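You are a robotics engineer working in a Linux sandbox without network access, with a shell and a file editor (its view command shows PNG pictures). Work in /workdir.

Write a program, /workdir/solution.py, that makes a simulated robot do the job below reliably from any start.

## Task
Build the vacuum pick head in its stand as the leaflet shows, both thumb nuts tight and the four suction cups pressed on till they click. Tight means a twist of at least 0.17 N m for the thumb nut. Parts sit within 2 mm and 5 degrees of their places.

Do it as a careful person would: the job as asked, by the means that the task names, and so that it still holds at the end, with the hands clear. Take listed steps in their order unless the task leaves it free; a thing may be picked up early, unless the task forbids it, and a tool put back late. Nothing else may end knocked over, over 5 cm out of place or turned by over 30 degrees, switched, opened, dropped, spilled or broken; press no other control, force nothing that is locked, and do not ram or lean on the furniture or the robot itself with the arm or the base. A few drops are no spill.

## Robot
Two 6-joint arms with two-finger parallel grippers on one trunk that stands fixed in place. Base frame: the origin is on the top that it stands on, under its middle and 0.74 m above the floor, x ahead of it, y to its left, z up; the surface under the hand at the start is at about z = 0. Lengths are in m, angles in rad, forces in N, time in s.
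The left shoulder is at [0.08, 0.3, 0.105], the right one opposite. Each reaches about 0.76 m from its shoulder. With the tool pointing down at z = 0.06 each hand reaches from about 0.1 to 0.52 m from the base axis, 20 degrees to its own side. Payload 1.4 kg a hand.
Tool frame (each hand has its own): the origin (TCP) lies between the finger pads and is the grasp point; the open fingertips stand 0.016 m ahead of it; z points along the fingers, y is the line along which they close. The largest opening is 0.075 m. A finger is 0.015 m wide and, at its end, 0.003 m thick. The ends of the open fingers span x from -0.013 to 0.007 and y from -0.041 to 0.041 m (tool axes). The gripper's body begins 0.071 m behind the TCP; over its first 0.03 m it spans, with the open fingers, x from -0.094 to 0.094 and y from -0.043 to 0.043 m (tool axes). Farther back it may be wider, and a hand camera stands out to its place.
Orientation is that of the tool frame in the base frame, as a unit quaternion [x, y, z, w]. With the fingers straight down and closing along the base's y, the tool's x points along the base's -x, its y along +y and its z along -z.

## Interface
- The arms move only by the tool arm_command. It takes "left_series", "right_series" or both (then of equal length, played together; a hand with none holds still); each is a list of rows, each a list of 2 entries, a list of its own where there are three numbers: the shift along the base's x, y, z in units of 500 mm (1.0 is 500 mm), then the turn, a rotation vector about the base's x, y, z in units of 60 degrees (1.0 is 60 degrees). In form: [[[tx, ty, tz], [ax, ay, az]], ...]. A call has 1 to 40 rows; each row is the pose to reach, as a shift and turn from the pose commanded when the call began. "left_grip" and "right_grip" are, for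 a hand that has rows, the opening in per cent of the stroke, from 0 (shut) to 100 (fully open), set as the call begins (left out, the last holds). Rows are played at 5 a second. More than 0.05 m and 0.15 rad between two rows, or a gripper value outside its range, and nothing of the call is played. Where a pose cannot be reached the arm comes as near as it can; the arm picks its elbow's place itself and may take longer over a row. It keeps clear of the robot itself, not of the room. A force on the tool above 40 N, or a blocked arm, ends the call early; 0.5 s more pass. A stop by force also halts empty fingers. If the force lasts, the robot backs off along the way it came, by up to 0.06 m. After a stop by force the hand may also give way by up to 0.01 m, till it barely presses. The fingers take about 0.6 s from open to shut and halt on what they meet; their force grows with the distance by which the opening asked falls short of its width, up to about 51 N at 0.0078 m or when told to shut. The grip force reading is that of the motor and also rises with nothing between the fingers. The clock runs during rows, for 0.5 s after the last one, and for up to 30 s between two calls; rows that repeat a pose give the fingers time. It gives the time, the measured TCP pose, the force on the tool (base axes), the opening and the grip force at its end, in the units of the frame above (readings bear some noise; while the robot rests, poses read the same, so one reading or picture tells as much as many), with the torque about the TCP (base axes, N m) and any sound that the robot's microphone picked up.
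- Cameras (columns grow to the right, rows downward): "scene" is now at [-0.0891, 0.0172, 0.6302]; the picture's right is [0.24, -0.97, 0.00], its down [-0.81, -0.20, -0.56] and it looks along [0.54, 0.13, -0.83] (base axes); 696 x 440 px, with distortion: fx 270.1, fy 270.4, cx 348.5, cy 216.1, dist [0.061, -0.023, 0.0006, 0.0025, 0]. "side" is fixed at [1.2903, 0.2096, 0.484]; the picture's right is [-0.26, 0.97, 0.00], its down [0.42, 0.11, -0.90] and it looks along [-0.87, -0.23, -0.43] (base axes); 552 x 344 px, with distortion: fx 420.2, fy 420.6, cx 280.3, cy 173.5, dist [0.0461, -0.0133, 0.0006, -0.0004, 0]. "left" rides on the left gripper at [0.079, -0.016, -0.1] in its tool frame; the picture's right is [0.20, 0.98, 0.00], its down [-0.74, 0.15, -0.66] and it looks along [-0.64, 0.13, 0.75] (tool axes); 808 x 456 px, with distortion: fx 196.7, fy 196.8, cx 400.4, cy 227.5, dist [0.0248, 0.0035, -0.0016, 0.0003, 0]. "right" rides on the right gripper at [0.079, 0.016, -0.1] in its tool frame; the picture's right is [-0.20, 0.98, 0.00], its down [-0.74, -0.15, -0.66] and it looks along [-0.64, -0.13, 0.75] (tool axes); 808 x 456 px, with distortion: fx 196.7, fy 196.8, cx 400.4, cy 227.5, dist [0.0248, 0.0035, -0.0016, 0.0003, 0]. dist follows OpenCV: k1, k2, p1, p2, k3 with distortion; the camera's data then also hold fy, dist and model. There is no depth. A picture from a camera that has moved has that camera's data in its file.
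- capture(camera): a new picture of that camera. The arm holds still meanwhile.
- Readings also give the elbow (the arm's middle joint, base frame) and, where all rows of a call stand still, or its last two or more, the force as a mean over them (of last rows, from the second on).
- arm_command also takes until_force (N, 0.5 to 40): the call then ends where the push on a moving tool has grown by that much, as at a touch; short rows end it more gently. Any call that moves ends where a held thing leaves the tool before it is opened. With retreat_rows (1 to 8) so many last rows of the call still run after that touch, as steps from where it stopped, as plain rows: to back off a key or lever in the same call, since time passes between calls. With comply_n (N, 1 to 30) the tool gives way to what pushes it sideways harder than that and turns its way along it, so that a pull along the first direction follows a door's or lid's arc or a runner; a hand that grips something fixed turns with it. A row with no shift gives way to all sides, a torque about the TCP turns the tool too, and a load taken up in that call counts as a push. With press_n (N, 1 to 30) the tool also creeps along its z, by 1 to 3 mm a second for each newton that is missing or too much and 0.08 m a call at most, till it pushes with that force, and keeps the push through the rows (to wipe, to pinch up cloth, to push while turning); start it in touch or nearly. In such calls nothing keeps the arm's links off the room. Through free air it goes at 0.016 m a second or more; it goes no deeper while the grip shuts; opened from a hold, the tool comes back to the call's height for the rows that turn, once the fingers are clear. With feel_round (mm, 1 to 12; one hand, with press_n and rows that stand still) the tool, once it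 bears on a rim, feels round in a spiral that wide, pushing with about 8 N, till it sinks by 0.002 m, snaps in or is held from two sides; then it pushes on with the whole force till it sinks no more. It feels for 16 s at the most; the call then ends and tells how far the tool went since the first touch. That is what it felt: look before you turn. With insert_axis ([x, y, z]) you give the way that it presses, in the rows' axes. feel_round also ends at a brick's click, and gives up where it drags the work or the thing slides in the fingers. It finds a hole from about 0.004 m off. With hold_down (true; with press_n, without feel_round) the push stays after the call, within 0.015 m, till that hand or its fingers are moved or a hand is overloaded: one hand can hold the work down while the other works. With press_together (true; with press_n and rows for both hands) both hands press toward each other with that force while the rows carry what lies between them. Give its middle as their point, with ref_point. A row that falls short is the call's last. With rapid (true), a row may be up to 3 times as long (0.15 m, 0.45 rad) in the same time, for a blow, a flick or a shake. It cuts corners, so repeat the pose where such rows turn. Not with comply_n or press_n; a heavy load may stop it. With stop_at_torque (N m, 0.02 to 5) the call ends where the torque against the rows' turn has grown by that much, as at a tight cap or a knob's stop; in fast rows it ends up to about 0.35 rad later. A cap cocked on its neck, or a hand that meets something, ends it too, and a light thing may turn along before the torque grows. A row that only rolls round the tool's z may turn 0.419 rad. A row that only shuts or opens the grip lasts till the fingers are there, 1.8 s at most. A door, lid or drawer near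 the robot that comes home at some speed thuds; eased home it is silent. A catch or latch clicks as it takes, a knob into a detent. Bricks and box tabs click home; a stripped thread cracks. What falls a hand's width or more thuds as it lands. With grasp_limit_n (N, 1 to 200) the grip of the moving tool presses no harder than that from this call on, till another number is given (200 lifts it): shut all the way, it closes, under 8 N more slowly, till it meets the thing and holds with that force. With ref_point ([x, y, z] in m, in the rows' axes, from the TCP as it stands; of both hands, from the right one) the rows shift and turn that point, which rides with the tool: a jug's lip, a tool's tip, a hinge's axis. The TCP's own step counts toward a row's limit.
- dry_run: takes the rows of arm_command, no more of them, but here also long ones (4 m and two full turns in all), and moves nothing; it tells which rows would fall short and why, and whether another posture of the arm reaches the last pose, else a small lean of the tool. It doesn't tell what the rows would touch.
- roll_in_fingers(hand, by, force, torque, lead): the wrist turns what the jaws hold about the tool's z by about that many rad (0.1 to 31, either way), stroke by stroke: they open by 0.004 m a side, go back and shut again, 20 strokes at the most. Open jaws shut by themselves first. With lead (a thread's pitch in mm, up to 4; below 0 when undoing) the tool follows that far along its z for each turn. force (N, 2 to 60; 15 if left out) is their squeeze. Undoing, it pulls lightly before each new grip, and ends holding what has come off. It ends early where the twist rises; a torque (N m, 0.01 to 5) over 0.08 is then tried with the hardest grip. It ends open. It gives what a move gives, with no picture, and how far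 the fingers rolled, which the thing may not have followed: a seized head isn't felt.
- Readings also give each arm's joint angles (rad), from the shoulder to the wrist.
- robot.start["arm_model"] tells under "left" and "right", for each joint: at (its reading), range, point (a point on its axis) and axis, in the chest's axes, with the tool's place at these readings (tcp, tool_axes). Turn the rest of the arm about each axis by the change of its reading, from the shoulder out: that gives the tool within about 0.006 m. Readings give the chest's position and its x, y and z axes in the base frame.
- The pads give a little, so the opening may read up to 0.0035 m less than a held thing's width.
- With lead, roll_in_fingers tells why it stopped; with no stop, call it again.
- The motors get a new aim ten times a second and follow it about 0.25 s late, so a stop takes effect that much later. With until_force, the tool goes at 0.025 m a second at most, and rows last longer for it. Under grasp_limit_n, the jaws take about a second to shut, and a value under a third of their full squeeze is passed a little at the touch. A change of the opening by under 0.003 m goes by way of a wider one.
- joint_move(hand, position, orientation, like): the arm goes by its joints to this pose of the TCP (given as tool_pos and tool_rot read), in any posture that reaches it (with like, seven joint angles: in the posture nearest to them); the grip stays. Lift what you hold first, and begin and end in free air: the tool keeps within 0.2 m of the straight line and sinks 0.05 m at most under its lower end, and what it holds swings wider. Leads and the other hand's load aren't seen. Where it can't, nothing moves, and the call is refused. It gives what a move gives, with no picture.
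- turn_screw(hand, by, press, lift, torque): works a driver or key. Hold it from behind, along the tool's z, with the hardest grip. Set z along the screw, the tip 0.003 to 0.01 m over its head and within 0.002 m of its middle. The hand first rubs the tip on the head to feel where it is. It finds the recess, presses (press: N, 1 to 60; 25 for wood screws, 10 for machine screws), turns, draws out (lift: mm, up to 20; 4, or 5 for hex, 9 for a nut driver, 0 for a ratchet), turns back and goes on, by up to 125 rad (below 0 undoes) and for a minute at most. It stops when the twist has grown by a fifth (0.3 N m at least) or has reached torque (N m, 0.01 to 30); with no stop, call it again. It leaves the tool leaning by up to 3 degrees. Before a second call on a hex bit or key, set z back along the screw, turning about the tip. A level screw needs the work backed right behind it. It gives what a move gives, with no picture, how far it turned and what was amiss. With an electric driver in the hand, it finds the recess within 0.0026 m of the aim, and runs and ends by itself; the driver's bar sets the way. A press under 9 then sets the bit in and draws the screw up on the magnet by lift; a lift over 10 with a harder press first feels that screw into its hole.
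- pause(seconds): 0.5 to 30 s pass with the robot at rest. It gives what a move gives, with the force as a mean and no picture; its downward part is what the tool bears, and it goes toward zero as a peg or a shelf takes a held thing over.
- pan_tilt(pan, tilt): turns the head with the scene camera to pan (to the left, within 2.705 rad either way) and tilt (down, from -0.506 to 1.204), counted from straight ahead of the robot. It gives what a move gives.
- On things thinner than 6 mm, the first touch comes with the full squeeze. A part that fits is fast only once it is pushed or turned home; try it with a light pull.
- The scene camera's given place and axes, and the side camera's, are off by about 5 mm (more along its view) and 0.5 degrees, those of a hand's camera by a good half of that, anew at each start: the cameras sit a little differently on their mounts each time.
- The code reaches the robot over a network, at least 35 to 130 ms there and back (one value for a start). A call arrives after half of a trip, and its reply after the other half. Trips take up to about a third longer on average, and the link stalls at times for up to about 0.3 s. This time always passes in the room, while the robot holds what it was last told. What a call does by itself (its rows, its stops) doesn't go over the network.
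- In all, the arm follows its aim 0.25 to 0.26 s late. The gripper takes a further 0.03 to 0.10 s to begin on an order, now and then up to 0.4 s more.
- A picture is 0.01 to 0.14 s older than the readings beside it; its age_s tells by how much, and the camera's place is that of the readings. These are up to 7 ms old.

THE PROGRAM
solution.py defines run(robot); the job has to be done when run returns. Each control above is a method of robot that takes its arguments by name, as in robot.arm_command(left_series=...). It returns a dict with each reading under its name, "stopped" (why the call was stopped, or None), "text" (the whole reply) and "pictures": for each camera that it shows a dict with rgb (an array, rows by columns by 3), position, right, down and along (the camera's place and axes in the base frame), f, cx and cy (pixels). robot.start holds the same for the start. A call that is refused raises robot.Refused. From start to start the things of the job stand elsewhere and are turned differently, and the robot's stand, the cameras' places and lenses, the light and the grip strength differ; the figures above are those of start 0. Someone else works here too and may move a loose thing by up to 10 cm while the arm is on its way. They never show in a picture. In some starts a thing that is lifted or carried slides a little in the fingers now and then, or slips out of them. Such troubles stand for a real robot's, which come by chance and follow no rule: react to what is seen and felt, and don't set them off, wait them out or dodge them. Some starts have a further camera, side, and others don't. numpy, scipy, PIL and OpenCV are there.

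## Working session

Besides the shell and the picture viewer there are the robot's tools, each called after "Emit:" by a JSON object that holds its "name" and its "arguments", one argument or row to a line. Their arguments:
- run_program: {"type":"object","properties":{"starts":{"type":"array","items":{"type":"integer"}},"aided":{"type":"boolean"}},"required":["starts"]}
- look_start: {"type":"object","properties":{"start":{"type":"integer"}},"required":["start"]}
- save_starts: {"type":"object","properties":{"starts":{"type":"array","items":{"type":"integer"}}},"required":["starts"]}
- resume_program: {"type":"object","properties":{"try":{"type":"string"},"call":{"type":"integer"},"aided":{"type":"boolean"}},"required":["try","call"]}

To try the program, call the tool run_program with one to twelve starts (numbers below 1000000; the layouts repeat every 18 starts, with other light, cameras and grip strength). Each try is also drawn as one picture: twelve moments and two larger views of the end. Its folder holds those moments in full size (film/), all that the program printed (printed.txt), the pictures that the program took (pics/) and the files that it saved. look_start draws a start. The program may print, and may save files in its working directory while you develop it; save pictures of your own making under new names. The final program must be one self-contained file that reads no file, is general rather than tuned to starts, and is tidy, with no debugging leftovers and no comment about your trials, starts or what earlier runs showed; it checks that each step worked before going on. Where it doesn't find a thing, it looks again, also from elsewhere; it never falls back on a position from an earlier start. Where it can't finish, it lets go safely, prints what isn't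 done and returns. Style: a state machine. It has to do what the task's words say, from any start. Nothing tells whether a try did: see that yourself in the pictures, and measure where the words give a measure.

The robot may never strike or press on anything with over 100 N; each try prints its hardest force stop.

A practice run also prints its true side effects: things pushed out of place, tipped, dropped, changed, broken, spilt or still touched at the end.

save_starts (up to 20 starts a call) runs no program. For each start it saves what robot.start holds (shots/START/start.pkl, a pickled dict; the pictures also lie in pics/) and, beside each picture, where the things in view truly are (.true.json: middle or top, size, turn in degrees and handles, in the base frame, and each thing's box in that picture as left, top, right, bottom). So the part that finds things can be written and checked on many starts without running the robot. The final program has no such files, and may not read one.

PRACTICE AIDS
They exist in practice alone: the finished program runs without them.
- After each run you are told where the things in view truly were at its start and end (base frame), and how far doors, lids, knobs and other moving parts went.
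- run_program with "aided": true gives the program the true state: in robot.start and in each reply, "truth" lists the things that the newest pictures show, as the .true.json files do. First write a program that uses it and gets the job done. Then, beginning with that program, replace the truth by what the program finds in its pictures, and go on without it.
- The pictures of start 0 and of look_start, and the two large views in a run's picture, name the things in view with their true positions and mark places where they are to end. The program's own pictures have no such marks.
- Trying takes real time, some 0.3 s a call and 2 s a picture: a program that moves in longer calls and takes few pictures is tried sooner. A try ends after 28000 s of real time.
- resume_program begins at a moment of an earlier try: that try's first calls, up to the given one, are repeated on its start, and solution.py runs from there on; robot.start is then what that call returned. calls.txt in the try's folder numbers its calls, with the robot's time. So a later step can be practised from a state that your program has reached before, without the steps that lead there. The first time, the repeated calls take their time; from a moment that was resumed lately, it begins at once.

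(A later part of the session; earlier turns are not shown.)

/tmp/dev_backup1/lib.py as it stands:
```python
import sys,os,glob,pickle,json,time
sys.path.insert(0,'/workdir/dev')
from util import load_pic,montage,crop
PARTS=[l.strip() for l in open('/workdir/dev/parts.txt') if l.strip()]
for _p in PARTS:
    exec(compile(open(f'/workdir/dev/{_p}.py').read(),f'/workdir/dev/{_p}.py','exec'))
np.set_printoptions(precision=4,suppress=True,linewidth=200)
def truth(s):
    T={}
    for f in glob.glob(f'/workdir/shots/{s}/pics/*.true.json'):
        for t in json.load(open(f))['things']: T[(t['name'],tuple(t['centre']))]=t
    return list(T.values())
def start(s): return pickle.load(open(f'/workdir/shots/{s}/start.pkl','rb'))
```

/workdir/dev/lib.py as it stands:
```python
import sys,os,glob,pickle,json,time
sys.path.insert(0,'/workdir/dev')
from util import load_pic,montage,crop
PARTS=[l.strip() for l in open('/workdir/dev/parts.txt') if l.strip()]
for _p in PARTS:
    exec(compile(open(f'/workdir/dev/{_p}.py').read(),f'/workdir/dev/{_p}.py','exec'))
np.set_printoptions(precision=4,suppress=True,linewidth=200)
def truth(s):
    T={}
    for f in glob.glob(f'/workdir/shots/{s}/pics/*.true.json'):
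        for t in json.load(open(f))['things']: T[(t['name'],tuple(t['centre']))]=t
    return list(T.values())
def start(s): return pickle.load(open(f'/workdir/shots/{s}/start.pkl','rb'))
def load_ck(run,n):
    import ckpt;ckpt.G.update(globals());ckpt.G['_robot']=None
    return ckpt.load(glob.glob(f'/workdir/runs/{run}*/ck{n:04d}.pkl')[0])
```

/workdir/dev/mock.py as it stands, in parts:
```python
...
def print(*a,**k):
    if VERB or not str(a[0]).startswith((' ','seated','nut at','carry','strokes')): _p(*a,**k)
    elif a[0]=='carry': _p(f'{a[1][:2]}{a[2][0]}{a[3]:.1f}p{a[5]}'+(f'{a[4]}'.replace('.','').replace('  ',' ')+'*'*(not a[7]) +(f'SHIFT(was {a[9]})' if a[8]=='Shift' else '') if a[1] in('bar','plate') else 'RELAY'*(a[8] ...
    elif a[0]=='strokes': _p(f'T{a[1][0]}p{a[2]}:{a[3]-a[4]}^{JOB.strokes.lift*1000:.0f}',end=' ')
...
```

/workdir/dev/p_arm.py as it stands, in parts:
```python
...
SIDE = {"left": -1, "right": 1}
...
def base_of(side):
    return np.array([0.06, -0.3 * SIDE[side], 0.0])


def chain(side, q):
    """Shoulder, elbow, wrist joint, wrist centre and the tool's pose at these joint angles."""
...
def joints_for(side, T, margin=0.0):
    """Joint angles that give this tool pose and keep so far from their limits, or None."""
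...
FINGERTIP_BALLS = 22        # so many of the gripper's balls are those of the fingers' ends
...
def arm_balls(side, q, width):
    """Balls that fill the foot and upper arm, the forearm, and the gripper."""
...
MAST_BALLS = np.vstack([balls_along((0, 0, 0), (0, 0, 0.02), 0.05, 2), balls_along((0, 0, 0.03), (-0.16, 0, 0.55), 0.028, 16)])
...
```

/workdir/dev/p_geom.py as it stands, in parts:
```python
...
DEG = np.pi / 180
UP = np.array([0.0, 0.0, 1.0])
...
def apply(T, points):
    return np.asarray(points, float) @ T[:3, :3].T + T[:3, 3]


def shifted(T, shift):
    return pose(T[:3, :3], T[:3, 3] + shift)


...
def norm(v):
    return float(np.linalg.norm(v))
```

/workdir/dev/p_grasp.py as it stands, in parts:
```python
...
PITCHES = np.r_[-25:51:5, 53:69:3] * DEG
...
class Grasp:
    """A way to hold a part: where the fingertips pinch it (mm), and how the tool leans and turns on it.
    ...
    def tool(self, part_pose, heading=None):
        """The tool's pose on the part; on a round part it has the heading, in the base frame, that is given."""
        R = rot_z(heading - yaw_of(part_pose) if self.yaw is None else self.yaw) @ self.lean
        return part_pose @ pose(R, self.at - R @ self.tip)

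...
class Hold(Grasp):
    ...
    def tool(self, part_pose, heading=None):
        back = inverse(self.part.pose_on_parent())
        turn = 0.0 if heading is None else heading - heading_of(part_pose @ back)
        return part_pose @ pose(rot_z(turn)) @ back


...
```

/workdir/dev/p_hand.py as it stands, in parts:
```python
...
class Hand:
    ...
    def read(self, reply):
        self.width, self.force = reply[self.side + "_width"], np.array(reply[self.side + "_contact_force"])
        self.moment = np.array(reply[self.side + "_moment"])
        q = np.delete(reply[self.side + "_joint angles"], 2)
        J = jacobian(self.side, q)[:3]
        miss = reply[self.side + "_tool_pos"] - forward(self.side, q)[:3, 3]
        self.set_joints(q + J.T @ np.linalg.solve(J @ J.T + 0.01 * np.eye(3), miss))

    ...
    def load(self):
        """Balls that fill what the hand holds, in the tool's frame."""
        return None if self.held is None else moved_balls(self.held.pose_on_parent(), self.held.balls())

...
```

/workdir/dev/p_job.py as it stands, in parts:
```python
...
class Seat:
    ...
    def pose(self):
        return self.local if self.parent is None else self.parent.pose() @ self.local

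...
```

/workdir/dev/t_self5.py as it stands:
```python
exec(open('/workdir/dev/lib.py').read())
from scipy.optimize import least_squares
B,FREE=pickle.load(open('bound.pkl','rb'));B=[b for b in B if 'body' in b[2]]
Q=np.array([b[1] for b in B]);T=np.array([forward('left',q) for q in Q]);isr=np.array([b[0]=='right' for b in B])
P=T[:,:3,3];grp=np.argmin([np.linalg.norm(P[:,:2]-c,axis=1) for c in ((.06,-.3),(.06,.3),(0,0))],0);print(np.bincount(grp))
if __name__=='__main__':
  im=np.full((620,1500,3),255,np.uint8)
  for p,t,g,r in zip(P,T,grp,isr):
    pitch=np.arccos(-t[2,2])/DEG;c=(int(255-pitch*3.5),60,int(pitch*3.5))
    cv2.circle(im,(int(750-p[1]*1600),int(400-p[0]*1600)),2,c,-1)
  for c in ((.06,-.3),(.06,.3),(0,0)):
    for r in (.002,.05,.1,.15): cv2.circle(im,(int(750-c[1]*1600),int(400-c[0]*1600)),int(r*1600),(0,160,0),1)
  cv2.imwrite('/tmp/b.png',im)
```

```bash
cd /workdir/dev; cat > sl.sh <<'EOF'
#!/bin/bash
# sl.sh RUN sed-range [width]
sed -n "$2" /workdir/runs/$1*/trace.txt | grep -v "miss\[" | sed 's/dq\[[^]]*\] //; s/ x\[[^]]*\]//; s/ cpu.*//; s/; the commanded pose.*//; s/{.grasp_limit_n.: \([0-9]*\)}/g\1/; s/ real[0-9]*//; s/lag\[[^]]*\] //; s/jump\[[^]]*\]\[[^]]*\]//; s/{.stop_at_torque[^}]*}//; s/ up\[[^]]*\]//' | cut -c1-${3:-140}
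EOF
chmod +x sl.sh; grep -n "^strokes\|^nut at\|^=== tighten\|^=== screw" ../runs/025_start181/trace.txt | cut -c1-60 | tr '\n' ';'; ./sl.sh 025_start181 '1205,1290p'
```

```text
645:strokes left 15 52 -118 -38;653:=== screw #315 t492 real1215;747:nut at 0.81;917:strokes left 50 -19 -69 -19;929:=== screw #458 t821 real2051;1214:=== tighten #640 t1233 real3061;1271:strokes left 45 -19 -59 -44;1287:=== tighten #687 t1352 real3313;1375:nut at 0.11;1378:strokes left 15 52 -118 -33;1394:=== tighten #746 t1461 real3528;1443:strokes left 20 52 -118 2;1455:=== tighten #780 t1542 real3664;1474:strokes left 25 52 -118 -38;1482:=== tighten #797 t1589 real3733;1547:strokes left 30 52 -118 -8;1562:strokes left 5 17 -153 -138;1577:strokes left 10 67 -103 -78;1592:strokes left 35 52 -118 -63;1607:strokes left 10 77 -93 47;1617:=== tighten #872 t1836 real4094;  #636 t1225 l n2 p[591.1 65.4 101.5] F[8 -4 1] w33.6
      nudge[-1.7 -0.2 -8.5] -> [-0.5 -0.1 -2.5] [0.3 0.2 0.1]
  #637 t1226 l n2 p[591.1 65.8 102.0] F[5 -2 -0] w33.6
      nudge[-0.5 -0.1 -2.5] -> [-0.5 0.3 -2.0] [0.4 0.1 0.1]
  #638 t1228 l n2 p[591.2 65.5 102.4] F[9 -4 1] w22.8 g20
  #639 t1233 l n8 p[596.4 67.9 101.3] F[2 -1 2] w22.8 
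   stroke True 50 0.81
  #640 LOOK l True sup0.77 z2.5  pl0.8 st0.6 st0.7 st0.8 ba0.8 nu0.8
      sees nut s0.79 at[598.5 63.2 79.3] yaw0.6 true[608 55 88] yaw102.0 tilt0 err[-9.5 8.3 -0.7]
=== tighten #640 t1233
  #641 t1237 l n13 p[590.7 64.7 100.7] F[1 -0 3] w34.2 g200
  #642 t1238 l n2 p[592.2 65.8 103.0] F[9 -4 1] w34.2
      nudge[-0.9 -0.9 -3.2] -> [0.6 0.3 -0.8] [0.3 -0.0 0.3]
  #643 t1240 l n2 p[592.0 65.6 103.1] F[10 -4 1] w22.9 g20
  #644 t1243 l n9 p[595.9 67.5 101.4] F[-13 2 0] w23.0 
   stroke True 50 0.66
  #645 t1246 l n12 p[589.7 66.8 98.6] F[1 -0 3] w33.9 g200
  #646 t1247 l n2 p[591.8 65.9 102.1] F[8 -3 0] w33.9
      nudge[-2.0 1.2 -5.1] -> [0.3 0.2 -1.5] [-0.1 0.1 0.1]
  #647 t1249 l n2 p[591.7 65.6 102.3] F[9 -4 1] w22.6 g20
  #648 t1252 l n9 p[595.7 67.8 100.6] F[-13 2 0] w22.6 
   stroke True 50 0.49
  #649 t1256 l n12 p[591.2 65.7 99.0] F[1 1 1] w33.6 g200
  #650 t1257 l n2 p[592.2 66.0 101.9] F[6 -3 -0] w33.6
      nudge[-0.6 0.1 -4.6] -> [0.6 0.5 -1.7] [0.4 0.5 0.3]
  #651 t1258 l n2 p[591.7 65.2 102.1] F[10 -3 -0] w23.1 g20
  #652 t1262 l n9 p[596.0 67.4 100.7] F[-8 1 -1] w22.6 
   stroke True 50 0.31
  #653 t1266 l n13 p[592.3 66.8 101.3] F[-0 0 3] w34.0 g200
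  #654 t1268 l n2 p[592.4 65.4 101.4] F[-2 0 4] w23.1 g20
  #655 t1271 l n8 p[595.6 66.7 102.3] F[-14 2 -0] w23.1 
   stroke True 50 0.14
  #656 t1274 l n12 p[590.1 65.4 94.5] F[0 -0 2] w34.1 g200
  #657 t1275 l n2 p[591.5 65.6 98.2] F[8 -3 0] w34.1
      nudge[-1.7 -0.1 -8.8] -> [-0.1 0.0 -5.0] [0.4 0.3 0.2]
  #658 t1276 l n2 p[591.6 65.5 99.3] F[4 -2 -2] w34.1
      nudge[-0.1 0.0 -5.0] -> [0.0 -0.0 -3.9] [0.3 0.2 0.2]
  #659 t1278 l n2 p[591.5 65.6 100.4] F[6 -2 0] w22.7 g20
  #660 t1283 l n9 p[595.4 67.6 99.2] F[-9 0 1] w22.7 
   stroke True 50 -0.04
  #661 t1287 l n12 p[591.1 67.1 99.4] F[2 0 2] w33.4 g200
  #662 t1288 l n2 p[590.7 65.1 101.1] F[8 -2 0] w33.4
      nudge[-0.6 1.5 -3.7] -> [-1.0 -0.7 -1.9] [-0.4 0.4 -0.3]
  #663 t1290 l n2 p[590.6 65.1 102.1] F[7 -3 -0] w23.0 g20
  #664 t1294 l n8 p[595.6 66.1 100.1] F[-14 1 0] w22.7 
   stroke True 50 -0.21
  #665 t1297 l n13 p[589.2 65.5 96.0] F[2 -1 2] w34.0 g200
  #666 t1298 l n2 p[591.6 66.6 102.5] F[10 -4 1] w34.0
      nudge[-2.6 -0.1 -6.9] -> [0.1 1.0 -0.2] [0.4 -0.4 0.5]
  #667 t1300 l n2 p[591.9 65.7 102.2] F[9 -4 1] w22.8 g20
  #668 t1305 l n9 p[596.1 66.0 100.8] F[4 -2 3] w22.6 
   stroke True 51 -0.39
  #669 t1308 l n13 p[591.3 65.3 101.3] F[1 0 2] w33.6 g200
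  #670 t1310 l n2 p[591.4 64.9 101.4] F[-0 1 4] w22.7 g20
  #671 arm_command !! stopped in row 9 (left hand): the held thing left the tool
tighten: stopped in row 9 (left hand): the held thing left the tool
=== recover #671 t1314
=== withdraw #672 t1315
  #673 t1316 l n1 p[599.6 58.6 110.2] F[1 -1 1] w0.0
  #674 t1317 l n2 p[597.2 59.3 103.6] F[-3 0 -2] w34.2 g200
  #675 t1320 l n8 p[596.9 60.3 136.4] F[-10 2 -4] w34.2
=== survey #675 t1320
  #677 t1330 l n35 p[8.1 575.5 190.7] F[-1 5 3] w34.2
  board 1.88 [0.251 0.029] 8
=== choose #678 t1330
=== reach_nut #678 t1330
strokes left 45 -19 -59 -44
  #680 t1344 l n41 p[594.2 66.5 120.3] F[12 -4 3] w34.2
  #681 LOOK l True sup0.77 z4.5  pl0.7 st0.9 st0.9 st0.7 ba0.7 nu0.9
      sees nut s0.89 at[598.6 63.1 78.6] yaw0.6 true[608 55 87] yaw-147.0 tilt0 err[-9.4 8.1 -0.4]
  #682 t1346 l n2 p[591.2 67.9 116.5] F[3 -1 -2] w34.2
      nudge[2.4 -1.6 -2.3] -> [-3.1 0.4 -5.1] [0.6 1.3 -0.3]
  #683 t1347 l n2 p[593.4 67.9 121.0] F[-2 1 -3] w34.2
      nudge[-3.1 0.4 -5.1] -> [-0.7 0.4 -0.5] [0.6 0.5 -0.1]
  #684 t1348 l n5 p[594.4 67.2 104.3] F[12 -4 3] w34.2
  #685 LOOK l True sup0.79 z3.1  pl0.8 st0.8 st0.8 st0.8 ba0.7 nu0.9
      sees nut s0.90 at[598.6 63.0 78.6] yaw0.6 true[608 55 87] yaw-147.0 tilt0 err[-9.4 8.0 -0.4]
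  #686 t1350 l n2 p[591.0 68.4 101.2] F[1 -1 -2] w34.2
      nudge[1.4 -1.1 0.8] -> [-3.2 1.0 -2.5] [0.5 1.2 -0.2]
  #687 t1352 l n2 p[594.9 67.0 104.2] F[5 -2 1] w34.2
      nudge[-3.2 1.0 -2.5] -> [0.9 -0.5 0.6] [0.2 0.1 -0.3]
=== tighten #687 t1352
  #688 t1354 l n9 p[591.7 67.4 98.5] F[11 -4 2] w34.2 g200
  #689 t1355 l n2 p[593.4 65.0 104.2] F[10 -5 2] w34.2
      nudge[-1.0 2.4 -5.1] -> [0.9 -0.3 0.8] [-0.5 -0.4 0.1]
```

```bash
cd /workdir/dev; ./sl.sh 025_start181 '1335,1378p;1394,1434p;1455,1464p;1520,1552p' | grep -v nudge; cat /tmp/o0
```

```text
  #719 t1422 l n2 p[593.0 64.3 98.3] F[10 -4 2] w34.2
  #720 t1423 l n2 p[591.5 66.7 97.7] F[7 -3 1] w34.2
  #721 t1425 l n2 p[591.0 66.0 97.8] F[8 -3 0] w23.1 g20
  #722 arm_command !! stopped in row 3 (left hand): the torque grew by the amount asked
  #722 t1426 l n7 p[590.4 64.2 96.3] F[-2 0 1] w23.3 
   stroke False 3 -0.79
  #723 t1427 l n1 p[591.2 65.7 96.5] F[-3 2 -2] w34.2 g200
  #725 t1430 l n9 p[592.8 66.7 105.5] F[8 -4 3] w34.2 g200
  #726 t1431 l n2 p[593.4 67.7 97.4] F[-8 3 -1] w34.2
  #727 t1433 l n2 p[594.4 67.7 103.9] F[11 -5 1] w34.2
  #728 t1435 l n4 p[592.6 68.3 104.0] F[8 -4 0] w22.3 g45
  #729 t1436 l n3 p[592.3 68.6 101.9] F[-6 2 -1] w22.3
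   twist 0.1 0.1
  #730 t1437 l n3 p[592.2 68.3 101.9] F[-6 2 -1] w22.3
   twist 0.2 0.1
  #731 t1438 l n3 p[592.0 68.0 101.9] F[-8 2 1] w22.3
   twist 0.3 0.4
  #732 t1440 l n3 p[592.0 66.6 101.8] F[-10 2 -1] w22.3
   twist 0.4 1.1
  #733 t1441 l n3 p[591.8 66.0 101.7] F[-12 2 -0] w22.3
   twist 0.4 0.8
  #734 t1442 l n3 p[591.5 65.5 101.7] F[-13 3 0] w22.3
   twist 0.4 0.7
=== leave_nut #734 t1442
  #735 t1443 l n1 p[591.9 65.9 101.9] F[-4 1 0] w22.3
  #736 t1445 l n6 p[594.3 67.4 100.7] F[12 -4 2] w34.2 g200
  #737 t1447 l n5 p[593.2 67.8 124.9] F[-11 4 -3] w34.2
  #738 LOOK l True sup0.82 z6.1  pl0.8 st0.9 st1.0 st0.8 ba0.6 nu0.9
      sees nut s0.88 at[598.6 62.8 78.5] yaw0.6 true[608 55 87] yaw-152.0 tilt0 err[-9.4 7.9 -0.5]
nut at 0.11
=== choose #738 t1447
=== reach_nut #738 t1447
strokes left 15 52 -118 -33
=== tighten #746 t1461
  #747 t1465 l n17 p[423.5 60.3 105.7] F[6 -4 2] w34.2 g200
  #748 t1466 l n2 p[418.2 61.6 97.7] F[-4 4 -1] w34.2
  #749 t1468 l n2 p[422.5 60.6 101.4] F[6 -3 2] w34.2
  #750 t1469 l n2 p[420.8 61.8 102.9] F[6 -4 1] w22.5 g20
  #751 arm_command !! stopped in row 22 (left hand): the torque grew by the amount asked
  #751 t1477 l n25 p[420.9 61.8 101.6] F[7 -4 5] w22.5 
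   stroke False 143 0.27
  #752 t1478 l n1 p[420.7 61.4 101.1] F[5 -4 3] w33.6 g200
  #754 t1483 l n13 p[422.5 62.4 100.4] F[5 -4 2] w33.6 g200
  #755 t1484 l n4 p[421.9 61.6 100.2] F[4 -2 1] w22.5 g45
  #756 t1486 l n3 p[421.8 61.4 100.1] F[6 -5 3] w22.5
   twist 0.1 0.0
  #757 t1487 l n3 p[421.7 61.4 100.1] F[6 -4 2] w22.5
   twist 0.2 0.4
  #758 t1488 l n3 p[421.7 61.4 100.1] F[6 -5 2] w22.5
   twist 0.3 0.8
  #759 t1490 l n3 p[421.6 61.3 100.1] F[6 -4 2] w22.5
   twist 0.4 1.4
  #760 t1491 l n3 p[421.6 61.3 100.1] F[6 -5 2] w22.5
   twist 0.4 1.3
  #761 t1492 l n3 p[421.5 61.3 100.0] F[3 -3 -0] w22.5
   twist 0.4 1.0
  #762 t1496 l n18 p[422.9 60.2 104.3] F[3 -1 -0] w34.8 g200
  #763 t1498 l n2 p[418.1 62.4 98.0] F[-6 5 -2] w34.8
  #764 t1498 l n2 p[420.3 61.4 99.4] F[1 -1 -2] w34.8
  #765 t1500 l n2 p[420.8 61.6 102.5] F[2 -1 -0] w22.8 g20
  #766 arm_command !! stopped in row 23 (left hand): the held thing left the tool
tighten: stopped in row 23 (left hand): the held thing left the tool
=== recover #766 t1508
=== withdraw #767 t1509
=== tighten #780 t1542
  #781 t1546 l n12 p[424.0 60.1 106.0] F[7 -6 3] w34.1 g200
  #782 t1547 l n2 p[416.3 63.0 95.4] F[-5 5 -1] w34.1
  #783 t1548 l n2 p[419.6 61.1 101.2] F[-7 5 -3] w34.1
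  #784 t1550 l n2 p[420.2 60.9 101.5] F[-5 4 -1] w22.4 g20
  #785 arm_command !! stopped in row 22 (left hand): the held thing left the tool
tighten: stopped in row 22 (left hand): the held thing left the tool
=== recover #785 t1557
   stroke True 169 -0.51
  #818 t1643 l n29 p[422.1 60.5 103.8] F[7 -5 3] w34.2 g200
  #819 t1644 l n2 p[420.3 59.0 99.9] F[-2 2 1] w34.2
  #820 t1646 l n2 p[419.2 59.5 99.3] F[-1 1 3] w23.0 g20
  #821 t1655 l n25 p[420.9 63.2 97.8] F[-10 4 -2] w22.9 
   stroke True 168 -1.09
  #822 t1662 l n29 p[422.6 59.2 103.2] F[7 -5 3] w34.2 g200
  #823 t1663 l n2 p[419.8 60.2 100.8] F[-0 0 2] w34.2
  #824 t1665 l n2 p[418.5 60.4 97.8] F[-5 7 -0] w22.9 g20
  #825 t1674 l n25 p[420.5 63.0 96.5] F[-10 3 -2] w23.0 
   stroke True 169 -1.68
  #826 t1680 l n29 p[421.7 60.6 102.0] F[6 -4 3] w33.9 g200
  #827 t1682 l n2 p[420.6 61.3 101.7] F[2 -1 1] w23.0 g20
  #828 arm_command !! stopped in row 11 (left hand): the held thing left the tool
tighten: stopped in row 11 (left hand): the held thing left the tool
=== recover #828 t1686
=== withdraw #829 t1687
  #830 t1688 l n1 p[432.7 61.4 106.0] F[-1 -0 1] w0.1
  #831 t1690 l n2 p[433.0 61.9 106.1] F[-0 2 -0] w33.9 g200
  #832 t1692 l n7 p[432.6 63.6 143.9] F[-7 6 -4] w33.9
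=== survey #832 t1692
  #833 t1701 l n40 p[9.7 579.9 193.2] F[0 5 4] w33.9
  board 1.88 [0.251 0.029] 8
=== choose #834 t1701
=== reach_nut #834 t1701
strokes left 30 52 -118 -8
  #836 t1716 l n44 p[418.0 62.1 121.3] F[6 -4 1] w33.9
  #837 LOOK l False sup0.74 z1.5  pl0.7 st0.7 st0.7 st0.8 ba0.7 nu0.4
      sees nut s0.44 at[422.1 61.4 76.7] yaw0.5 true[432 55 87] yaw-93.0 tilt0 err[-9.9 6.4 -2.3]
reach_nut: the nut isn't where it was thought to be
=== recover #837 t1716
[ 538 1013 1024]
3440 3429 3309 3206 3203 3198 3191 3159 3152 3136 
```

```bash
cd /workdir/runs; for s in 180 181 182 183 187 189 191 193 194; do echo "--- $s"; grep "^strokes\|stroke [TF]\|twist 0.4\|^nut at\|^tighten:" 025_start$s/trace.txt | awk '/^strokes/{printf "\n[%s p%s %s..%s] ",$2,$3,$4,$5} /stroke True/{if($4<0.9)printf "T%s(%s) ",$3,$4; else printf "."} /stroke False/{printf "F%s(%s) ",$3,$4} /twist/{printf "w%s ",$3} /^nut at/{printf "=%s",$3} /^tighten:/{printf "!!"}' | cut -c1-330; echo; done; cat ../dev/h_nut.py | head -40; cat /tmp/o0
```

```text
--- 180

[left p20 52..-118] ...........T170(0.86) =0.79
[left p45 -19..-59] .....................................................T40(0.85) T40(0.73) T39(0.59) T39(0.45) F12(0.41) w1.2 w1.1 w0.9 =0.52
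[left p20 52..-118] T169(0.28) F15(0.23) w1.4 w1.3 w1.2 F19(0.16) w0.8 w1.1 w1.1 F24(0.08) w1.1 w1.1 w1.1 T170(-0.51) F33(-0.62) w1.0 w0.9 w1.1 F3(-0.63) w1.0 w0.7 w1.0 =-0.08

--- 181

[left p15 52..-118] ...........T142(0.8) =0.81
[left p50 -19..-69] .......................................T50(0.81) T50(0.66) T50(0.49) T50(0.31) T50(0.14) T50(-0.04) T50(-0.21) T51(-0.39) !!
[left p45 -19..-59] T41(0.05) T40(-0.09) T39(-0.23) T40(-0.37) T39(-0.5) T40(-0.64) T39(-0.78) F3(-0.79) w1.1 w0.8 w0.7 =0.11
[left p15 52..-118] F143(0.27) w1.4 w1.3 w1.0 !!
[left p20 52..-118] !!
[left p25 52..-118] F101(0.08) w1.6 w1.4 w1.2 T169(-0.51) T168(-1.09) T169(-1.68) !!
[left p30 52..-118] 
[left p5 17..-153] 
[left p10 67..-103] 
[left p35 52..-118] 
[left p10 77..-93] T169(-2.14) T170(-2.73) F162(-3.29) w1.2 w1.0 w1.2 T169(-3.87) T169(-4.46) T168(-5.05) T168(-5.63) T168(-6.21) T168(-6.8) T168(-7.38) T170(-7.97) F62(-8.18) w0.5 w0.6 w0.6 

--- 182

[left p5 40..-130] ...........T170(0.83) =0.88
[left p10 94..-76] ............T49(0.8) T169(0.17) F77(-0.1) w1.2 w1.0 w0.7 =-0.11
[left p5 40..-130] T169(0.62) F165(0.04) w1.1 w1.1 w1.1 T168(-0.54) T169(-1.13) T169(-1.71) T169(-2.3) T168(-2.88) !!
[left p10 90..-80] 
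[left p20 85..-85] 
[left p5 85..-85] 
[left p25 85..-85] 
[left p5 35..-135] 
[left p30 80..-90] 
[left p5 100..-70] F62(-2.46) w0.8 w0.9 w0.8 =-2.28

--- 183

[left p5 36..-134] ..........T94(0.8) =0.78
[left p10 94..-76] ...........T170(0.87) T170(0.29) F51(0.11) w1.3 w1.1 w1.2 F88(-0.2) w0.9 w0.8 w0.6 =-0.16
[left p5 36..-134] .T169(0.36) F9(0.33) w1.3 w1.2 w1.0 =0.36

--- 187

--- 189

[left p5 18..-152] ............T39(0.8) =0.7

--- 191

[left p10 53..-117] ...........T158(0.8) =0.92
[left p35 23..-67] .......................T60(0.8) T89(0.51) F57(0.31) w1.1 w1.0 w1.0 =0.42
[left p10 53..-117] F117(0.66) w1.4 w1.3 w1.2 F11(0.62) w1.1 w1.3 w1.4 F15(0.57) w1.4 w1.2 w1.2 F22(0.5) w0.8 w0.9 w1.1 F24(0.41) w1.2 w0.8 w0.8 =0.6

--- 193

[left p5 13..-157] ...........T169(0.89) =0.85
[left p5 67..-103] ...........T59(0.8) T33(0.8) T169(0.19) T169(-0.4) T169(-0.99) T169(-1.58) F126(-2.01) w0.9 w0.7 w1.0 
[left p5 12..-158] F98(0.57) w1.5 w1.6 w1.4 !!
[right p10 159..-11] F88(0.42) w1.2 w1.2 w1.0 F96(0.09) w1.2 w0.8 w0.9 =0.25

--- 194

def plan_turning(world, nut, seat):
    best = (-9,)
    for hand in world.hands.values():
        room = Room(hand, but=[nut], parked=True); out = seat[:3, 3] - base_of(hand.side)
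        headings = np.arctan2(out[1], out[0]) + np.arange(-130, 131, 5) * DEG
        for pitch in np.arange(0, 61, 5) * DEG:
            g = Grasp((0, 0, 7), 24, pitch); run = []
            for heading in headings:
                qs = [hand.joints_to(shifted(g.tool(seat, heading), z * UP), 0.06) for z in (0, 0.012)]
                ok = all(q is not None and q[2] > 0.75 for q in qs) and room.gap(qs[0], 0.038) > 0.0015
                run = run + [heading] if ok else []
                if run:
                    score = min(run[-1] - run[0], 150 * DEG) * np.cos(pitch) ** 2 - 0.3 * pitch - 0.01 * abs(np.mean(run[-31:]) - headings.mean())
                    if score > best[0]: best = score, hand, g, run[-31:][0], run[-1]
    return best[1:]
def torque(h, centre):
    return (h.moment + np.cross(h.pose()[:3, 3] - centre, h.force))[2]
def hook(job, state):
    w = job.world; bar = w.one('bar'); carry, local = state; h = carry.hand; nut = h.held
    rest = local @ place(0, 7.5)
    job.release(h, bar, rest)
    seat = lambda: bar.pose() @ local
    h2, g, lo, hi = plan_turning(w, nut, seat()); print('turning', h2.side, g.pitch / DEG, lo / DEG, hi / DEG)
    if h2 is not h: travel(h, PARKED[h.side]); h = h2
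    tool = lambda a, z=0.0: shifted(g.tool(nut.pose(), a), z * UP)
    travel(h, h.joints_to(tool(hi, 0.025)), 0.038); w.look(h); h.move(tool(hi)); job.line_up(h, lambda: tool(hi), [g.tip], 0.0015, 2)
    n = int((hi - lo) / 0.11) + 1
    for k in range(22):
        _ck.save((job, (h, g, lo, hi, nut, local)), f'ck{w.robot.n:04d}.pkl')
        h.grip(0, 20, 6); w0 = h.width
        ok = h.follow([h.joints_to(tool(a, -0.001 - 0.00125 * (hi - a) / 6.28)) for a in np.linspace(hi, lo, n + 1)[1:]], learn=False, stop_at_torque=0.2)
        tq = torque(h, nut.pose()[:3, 3]); J = h.slopes(g.tip); dq = np.linalg.solve(J, [0, 0, 0, 0, 0, -1])
        own = (STIFFNESS * (h.aim - h.q)) @ dq; fr = (STIFFNESS * h.leads(h.q)[1]) @ np.abs(dq)
        y = h.pose()[:3, 1]; head = np.arctan2(-y[0], y[1]); miss = h.miss(tool(head), [g.tip])
        w.belief.loosen(nut.slot, [0, 0, 0.001, 0, 0, 0]); w.look(h)
        print(f'stroke {k} #{w.robot.n} t{w.robot.t:.0f} ok{ok} w{w0*1e3:.1f} short{wrap(head-lo)/DEG:.1f} tq{tq:.2f} own{own:.2f} fr{fr:.2f} F{_f(h.force,1,0)} miss{_f(miss)} z{(nut.pose()-seat())[2,3]*1e3:.1f}', _truth(w, nut)[:36])
        if not ok: break
        h.grip(0.038, 200, 2)
        h.follow([h.joints_to(tool(a)) for a in np.linspace(lo, hi, n + 1)[1:]])
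        h.settle(tool(hi), [g.tip], 0.002, 1, 1)
[ 538 1013 1024]
3440 3429 3309 3206 3203 3198 3191 3159 3152 3136 
```

```bash
sleep 200; cat /tmp/o0
```

```text
[ 538 1013 1024]
3440 3429 3309 3206 3203 3198 3191 3159 3152 3136 3135 3135 3134 3132 3131 3130 3127 
```

```bash
cd /workdir/dev; grep -n "nut.*true" ../runs/025_start194/trace.txt | sed 's/ x\[[^]]*\]//' | cut -c1-160 | sed -n '1,8p'; ls ../runs/025_start194/pics/*scene.png | tail -12 | tr '\n' ' '; cat /tmp/o0; python3 - <<'EOF'
import cv2,glob,numpy as np
f=sorted(glob.glob('/workdir/runs/025_start194/pics/*scene.png'))
ims=[cv2.imread(x) for x in (f[0],f[-1])]
cv2.imwrite('/tmp/a.png',np.hstack(ims))
EOF
```

```text
437:      sees nut s0.94 at[85.1 -181.1 -0.0] up[0.0 0.0] yaw-0.4 true[85 -177 8] yaw4.0 tilt0 err[0.1 -4.1 0.0]
455:      sees nut s0.97 at[85.5 -180.8 0.0] up[0.0 0.0] yaw-0.0 true[85 -177 8] yaw4.0 tilt0 err[0.5 -3.8 0.0]
459:      sees nut s0.48 at[85.5 -180.8 0.0] up[0.0 0.0] yaw-0.0 true[72 -244 8] yaw14.0 tilt0 err[13.5 63.2 0.0]
486:      sees nut s0.04 at[85.5 -180.8 0.0] up[0.0 0.0] yaw-0.0 true[72 -244 8] yaw14.0 tilt0 err[13.5 63.2 0.0]
513:      sees nut s0.31 at[85.5 -180.8 0.0] up[0.0 0.0] yaw-0.0 true[72 -244 8] yaw14.0 tilt0 err[13.5 63.2 0.0]
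539:      sees nut s0.00 at[85.5 -180.8 0.0] up[0.0 0.0] yaw-0.0 true[72 -244 8] yaw14.0 tilt0 err[13.5 63.2 0.0]
566:      sees nut s0.00 at[85.5 -180.8 0.0] up[0.0 0.0] yaw-0.0 true[72 -244 8] yaw14.0 tilt0 err[13.5 63.2 0.0]
593:      sees nut s0.20 at[85.5 -180.8 0.0] up[0.0 0.0] yaw-0.0 true[72 -244 8] yaw14.0 tilt0 err[13.5 63.2 0.0]
../runs/025_start194/pics/000_scene.png ../runs/025_start194/pics/011_scene.png ../runs/025_start194/pics/252_scene.png ../runs/025_start194/pics/265_scene.png ../runs/025_start194/pics/287_scene.png ../runs/025_start194/pics/309_scene.png ../runs/025_start194/pics/327_scene.png ../runs/025_start194/pics/349_scene.png ../runs/025_start194/pics/371_scene.png ../runs/025_start194/pics/392_scene.png ../runs/025_start194/pics/413_scene.png [ 538 1013 1024]
3440 3429 3309 3206 3203 3198 3191 3159 3152 3136 3135 3135 3134 3132 3131 3130 3127 
```

View /tmp/a.png

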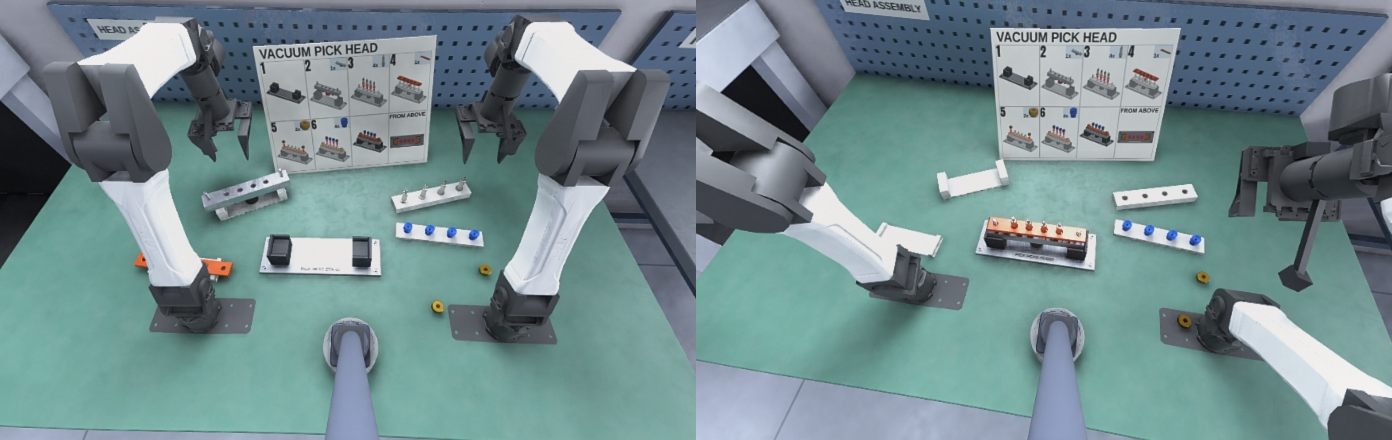

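```bash
sleep 100; cat /tmp/o0; ps aux | grep t_self | head -3
```

```text
[ 538 1013 1024]
3440 3429 3309 3206 3203 3198 3191 3159 3152 3136 3135 3135 3134 3132 3131 3130 3127 3124 3121 [-11.9  -6.6  -1.2   0.1   1.3  10.2  59.8]
0 [-20.6  -9.1  -1.3  -0.3   0.5   1.7   3.1]
1 [-11.   -6.9  -1.4   0.1   1.5   6.5  13.7]
2 [-9.7 -5.3 -1.   0.2  2.3 37.3 75.7]
[[   2.8   16.     9.9    2.1   42.1  -67.1   19.2]
 [ -88.3  -36.6  -66.6  -77.1   35.   -53.2   22.4]
 [  -5.1  -21.2   14.2   -4.9   21.3   14.2   15.4]
 [-100.7   15.1 -105.    91.4  -19.5 -109.9   22.2]
 [ -66.2   43.3  -70.8  -19.1   19.8   -7.7   20.7]] [   0.8   70.9   41.7   31.     0.5  133.6   50.9   -0.1   29.9   41.3   34.2 -194.    13.5   -0.    37.1   34.7   90.5]
0 [[56, 0], [3, 23], [164, 0], [2, 3], [95, 1], [98, 2], [85, 6], [0, 0], [0, 0]]
1 [[160, 131], [12, 0], [22, 0], [86, 264], [32, 10], [107, 92], [73, 16], [0, 2], [0, 6]]
2 [[62, 3], [44, 128], [106, 9], [31, 125], [25, 8], [261, 51], [132, 33], [0, 6], [0, 0]]
agent    22815  0.0  0.0   4320  2680 ?        S    04:45   0:00 grep t_self
```

```bash
cd /workdir/dev; cat > t_self9.py <<'EOF'
exec(open('/workdir/dev/lib.py').read())
v,e=pickle.load(open('/tmp/fit8_0.pkl','rb'));K=5
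def segseg(p1,q1,p2,q2):
    d1=q1-p1;d2=q2-p2;r=p1-p2;a=(d1*d1).sum(-1)+1e-12;e=(d2*d2).sum(-1)+1e-12;f=(d2*r).sum(-1);c=(d1*r).sum(-1);b=(d1*d2).sum(-1)
    s=np.clip((b*f-c*e)/(a*e-b*b+1e-14),0,1);t=np.clip((b*s+f)/e,0,1);s=np.clip((b*t-c)/a,0,1)
    return np.linalg.norm(r+d1*s[...,None]-d2*t[...,None],axis=-1)
g=v[:7*K].reshape(K,7);b=v[7*K:];g=np.vstack([g,g[[0,4]]*(1,-1,1,1,-1,1,1)])
foot=np.array([(b[0],-b[1],b[2],b[0],b[1],b[2],b[3]),(b[4],0,b[16],b[4],0,b[5],b[6])]);mast=np.array([(b[7],0,b[8],b[7],0,b[8]+b[13],b[9]),(b[10],0,0,b[10]+b[11],0,.5,b[12])])
body=np.vstack([foot+(.06,.3,0,.06,.3,0,0),foot+(.06,-.3,0,.06,-.3,0,0),mast])
def guard(q):
    _,el,wr,ce,T=chain('left',q)
    c=np.vstack([np.c_[apply(T,g[:,:3]),apply(T,g[:,3:6]),g[:,6]],np.r_[el,wr,b[14]],np.r_[wr,ce,b[15]]])
    return (segseg(c[:,None,:3],c[:,None,3:6],body[None,:,:3],body[None,:,3:6])-c[:,None,6]-body[None,:,6]).min()
if __name__=='__main__':
  for s in range(18):
    try: T=truth(s)
    except: continue
    for t in T:
        if t['name']!='thumb nut': continue
        p=np.array(t['centre'])*(1,1,0);res=[]
        for side in SIDE:
            best=(-1,0,0);out=p-base_of(side)
            for pitch,hd in product(PITCHES,np.arctan2(out[1],out[0])+np.arange(-120,121,10)*DEG):
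                G=Grasp((0,0,6),24,pitch);q=joints_for(side,G.tool(pose(p=p),hd),.05);q2=joints_for(side,shifted(G.tool(pose(p=p),hd),.025*UP),.05)
                if q is None or q2 is None: continue
                if (arm_balls(side,q,.036)[2][FINGERTIP_BALLS:]@(0,0,1,-1)).min()<.002: continue
                best=max(best,(min(guard(q),guard(q2)),pitch/DEG,hd/DEG))
            res.append(f'{side} {best[0]*1000:.0f} p{best[1]:.0f} h{best[2]:.0f}')
        if max(float(r.split()[1]) for r in res)<45: print(s,p[:2],res)
EOF
python3 t_self9.py; ls ../shots | tr '\n' ' '
```

```text
2 [0.122 0.228] ['left 10 p-25 h-9', 'right 2 p50 h153']
3 [0.048 0.134] ['left 33 p-25 h-44', 'right 28 p45 h132']
4 [0.048 0.138] ['left 29 p-25 h-44', 'right 27 p45 h122']
5 [0.083 0.059] ['left 41 p-25 h35', 'right 40 p-20 h36']
7 [0.094 0.189] ['left 3 p-25 h-53', 'right -1 p50 h126']
7 [-0.013  0.222] ['left 12 p-25 h-203', 'right 2 p35 h48']
9 [ 0.03  -0.183] ['left 2 p45 h-54', 'right 6 p-25 h124']
13 [ 0.031 -0.143] ['left 25 p30 h-54', 'right 28 p-15 h160']
14 [ 0.085 -0.177] ['left 4 p50 h-117', 'right 7 p-25 h69']
14 [ 0.169 -0.29 ] ['left 15 p50 h-130', 'right 33 p-25 h-35']
15 [0.072 0.054] ['left 29 p-25 h33', 'right 28 p-20 h38']
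0 1 10 100 101 102 103 104 105 106 107 108 11 110 111 112 113 115 116 117 118 119 12 120 121 122 123 124 125 126 127 128 129 13 130 131 133 134 135 136 137 138 139 14 15 16 17 2 3 4 5 6 7 8 9 
```

```bash
cd /workdir/dev; cat > /tmp/t.py <<'EOF'
exec(open('/workdir/dev/t_self5.py').read().split("if __name__")[0])
v,e=pickle.load(open('/tmp/fit8_0.pkl','rb'))
m=np.flatnonzero((e>.012));print(len(m))
for i in m[::6]:
    u,f,g=arm_balls('left',Q[i],.036);A=np.vstack([u,f,g]);D=np.linalg.norm(A[:,None,:3]-MAST_BALLS[None,:,:3],axis=2)-A[:,3:]-MAST_BALLS[:,3]
    a,b=np.unravel_index(D.argmin(),D.shape)
    print(grp[i],isr[i],round(e[i]*1e3),Q[i].round(2),P[i].round(3),'mast',round(D.min()*1e3),a,b,(A[a,:3]).round(3),B[i][3:])
EOF
python3 /tmp/t.py
```

```text
[ 538 1013 1024]
114
2 False 28 [ 1.82 -0.23  2.24  1.15  1.33 -1.7 ] [0.012 0.1   0.065] mast 33 64 5 [-0.01   0.077  0.146] (0.003, 0.0)
2 False 49 [ 1.48 -0.53  2.72  0.32  1.84  0.36] [0.11  0.077 0.022] mast 55 51 1 [0.072 0.085 0.06 ] (0.004, 0.0)
2 False 62 [ 1.04 -0.7   2.81  0.22  1.1  -0.41] [0.125 0.072 0.043] mast 71 23 1 [0.105 0.061 0.036] (0.004, 0.0)
2 False 18 [ 1.74 -0.19  2.41  0.9   1.69 -1.74] [0.087 0.079 0.03 ] mast 31 46 1 [0.043 0.07  0.053] (0.005, 0.0)
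2 False 19 [ 1.76 -0.25  2.53  0.51  2.44  1.12] [0.115 0.052 0.041] mast 33 69 1 [0.051 0.051 0.092] (0.005, 0.0)
1 False 13 [ 0.45  0.15  2.3   1.21  1.63 -0.11] [0.161 0.269 0.029] mast 211 0 1 [0.06 0.3  0.02] (0.005, 0.0)
2 False 31 [ 1.92 -0.19  2.32  1.09  1.72 -1.09] [0.061 0.117 0.055] mast 31 58 5 [-0.026  0.076  0.117] (0.004, 0.0)
2 True 36 [ 1.32 -0.52  2.74  0.4   1.13 -0.64] [0.066 0.087 0.013] mast 44 35 1 [0.042 0.087 0.028] (0.005, 0.0)
2 True 16 [ 1.75 -0.19  2.67  0.11  2.59  0.94] [0.139 0.036 0.032] mast 18 78 0 [0.014 0.083 0.004] (0.004, 0.0)
2 True 78 [ 1.57 -0.79  2.75  0.64  1.95  0.55] [0.099 0.128 0.03 ] mast 87 45 1 [0.077 0.116 0.062] (0.005, 0.0)
2 True 24 [ 1.91 -0.27  2.41  0.83  2.47  1.35] [0.085 0.064 0.068] mast 32 69 4 [0.021 0.063 0.119] (0.005, 0.0)
2 False 72 [ 1.12 -0.63  2.75  0.17  1.3  -0.23] [0.141 0.056 0.052] mast 81 23 1 [0.123 0.042 0.045] (0.005, 0.0)
2 False 26 [ 1.94 -0.18  2.33  1.11  1.98  1.85] [0.016 0.108 0.038] mast 35 69 4 [-0.013  0.081  0.11 ] (0.003, 0.0)
2 False 56 [ 2.18 -0.5   2.68  0.86  2.36  1.43] [0.048 0.131 0.025] mast 65 35 1 [0.042 0.108 0.041] (0.005, 0.0)
2 False 26 [ 1.75 -0.18  2.47  0.84  2.64  1.56] [0.147 0.082 0.055] mast 26 78 1 [0.013 0.09  0.033] (0.004, 0.0)
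2 False 19 [ 1.89 -0.32  2.41  0.76  2.33  1.16] [0.07  0.057 0.069] mast 28 69 4 [0.011 0.062 0.125] (0.004, 0.0)
2 False 76 [ 1.75 -0.88  2.87  0.61  2.1   0.69] [0.09  0.135 0.014] mast 86 53 1 [0.061 0.128 0.066] (0.005, 0.0)
1 False 18 [-0.21  0.1   2.31  1.31  1.69 -0.18] [0.141 0.346 0.05 ] mast 211 0 1 [0.06 0.3  0.02] (0.003, 0.0)
2 True 51 [1.52 0.71 1.43 0.93 1.17 1.75] [-0.022 -0.157  0.015] mast 60 61 1 [ 0.051 -0.111  0.063] (0.003, 0.0)
```

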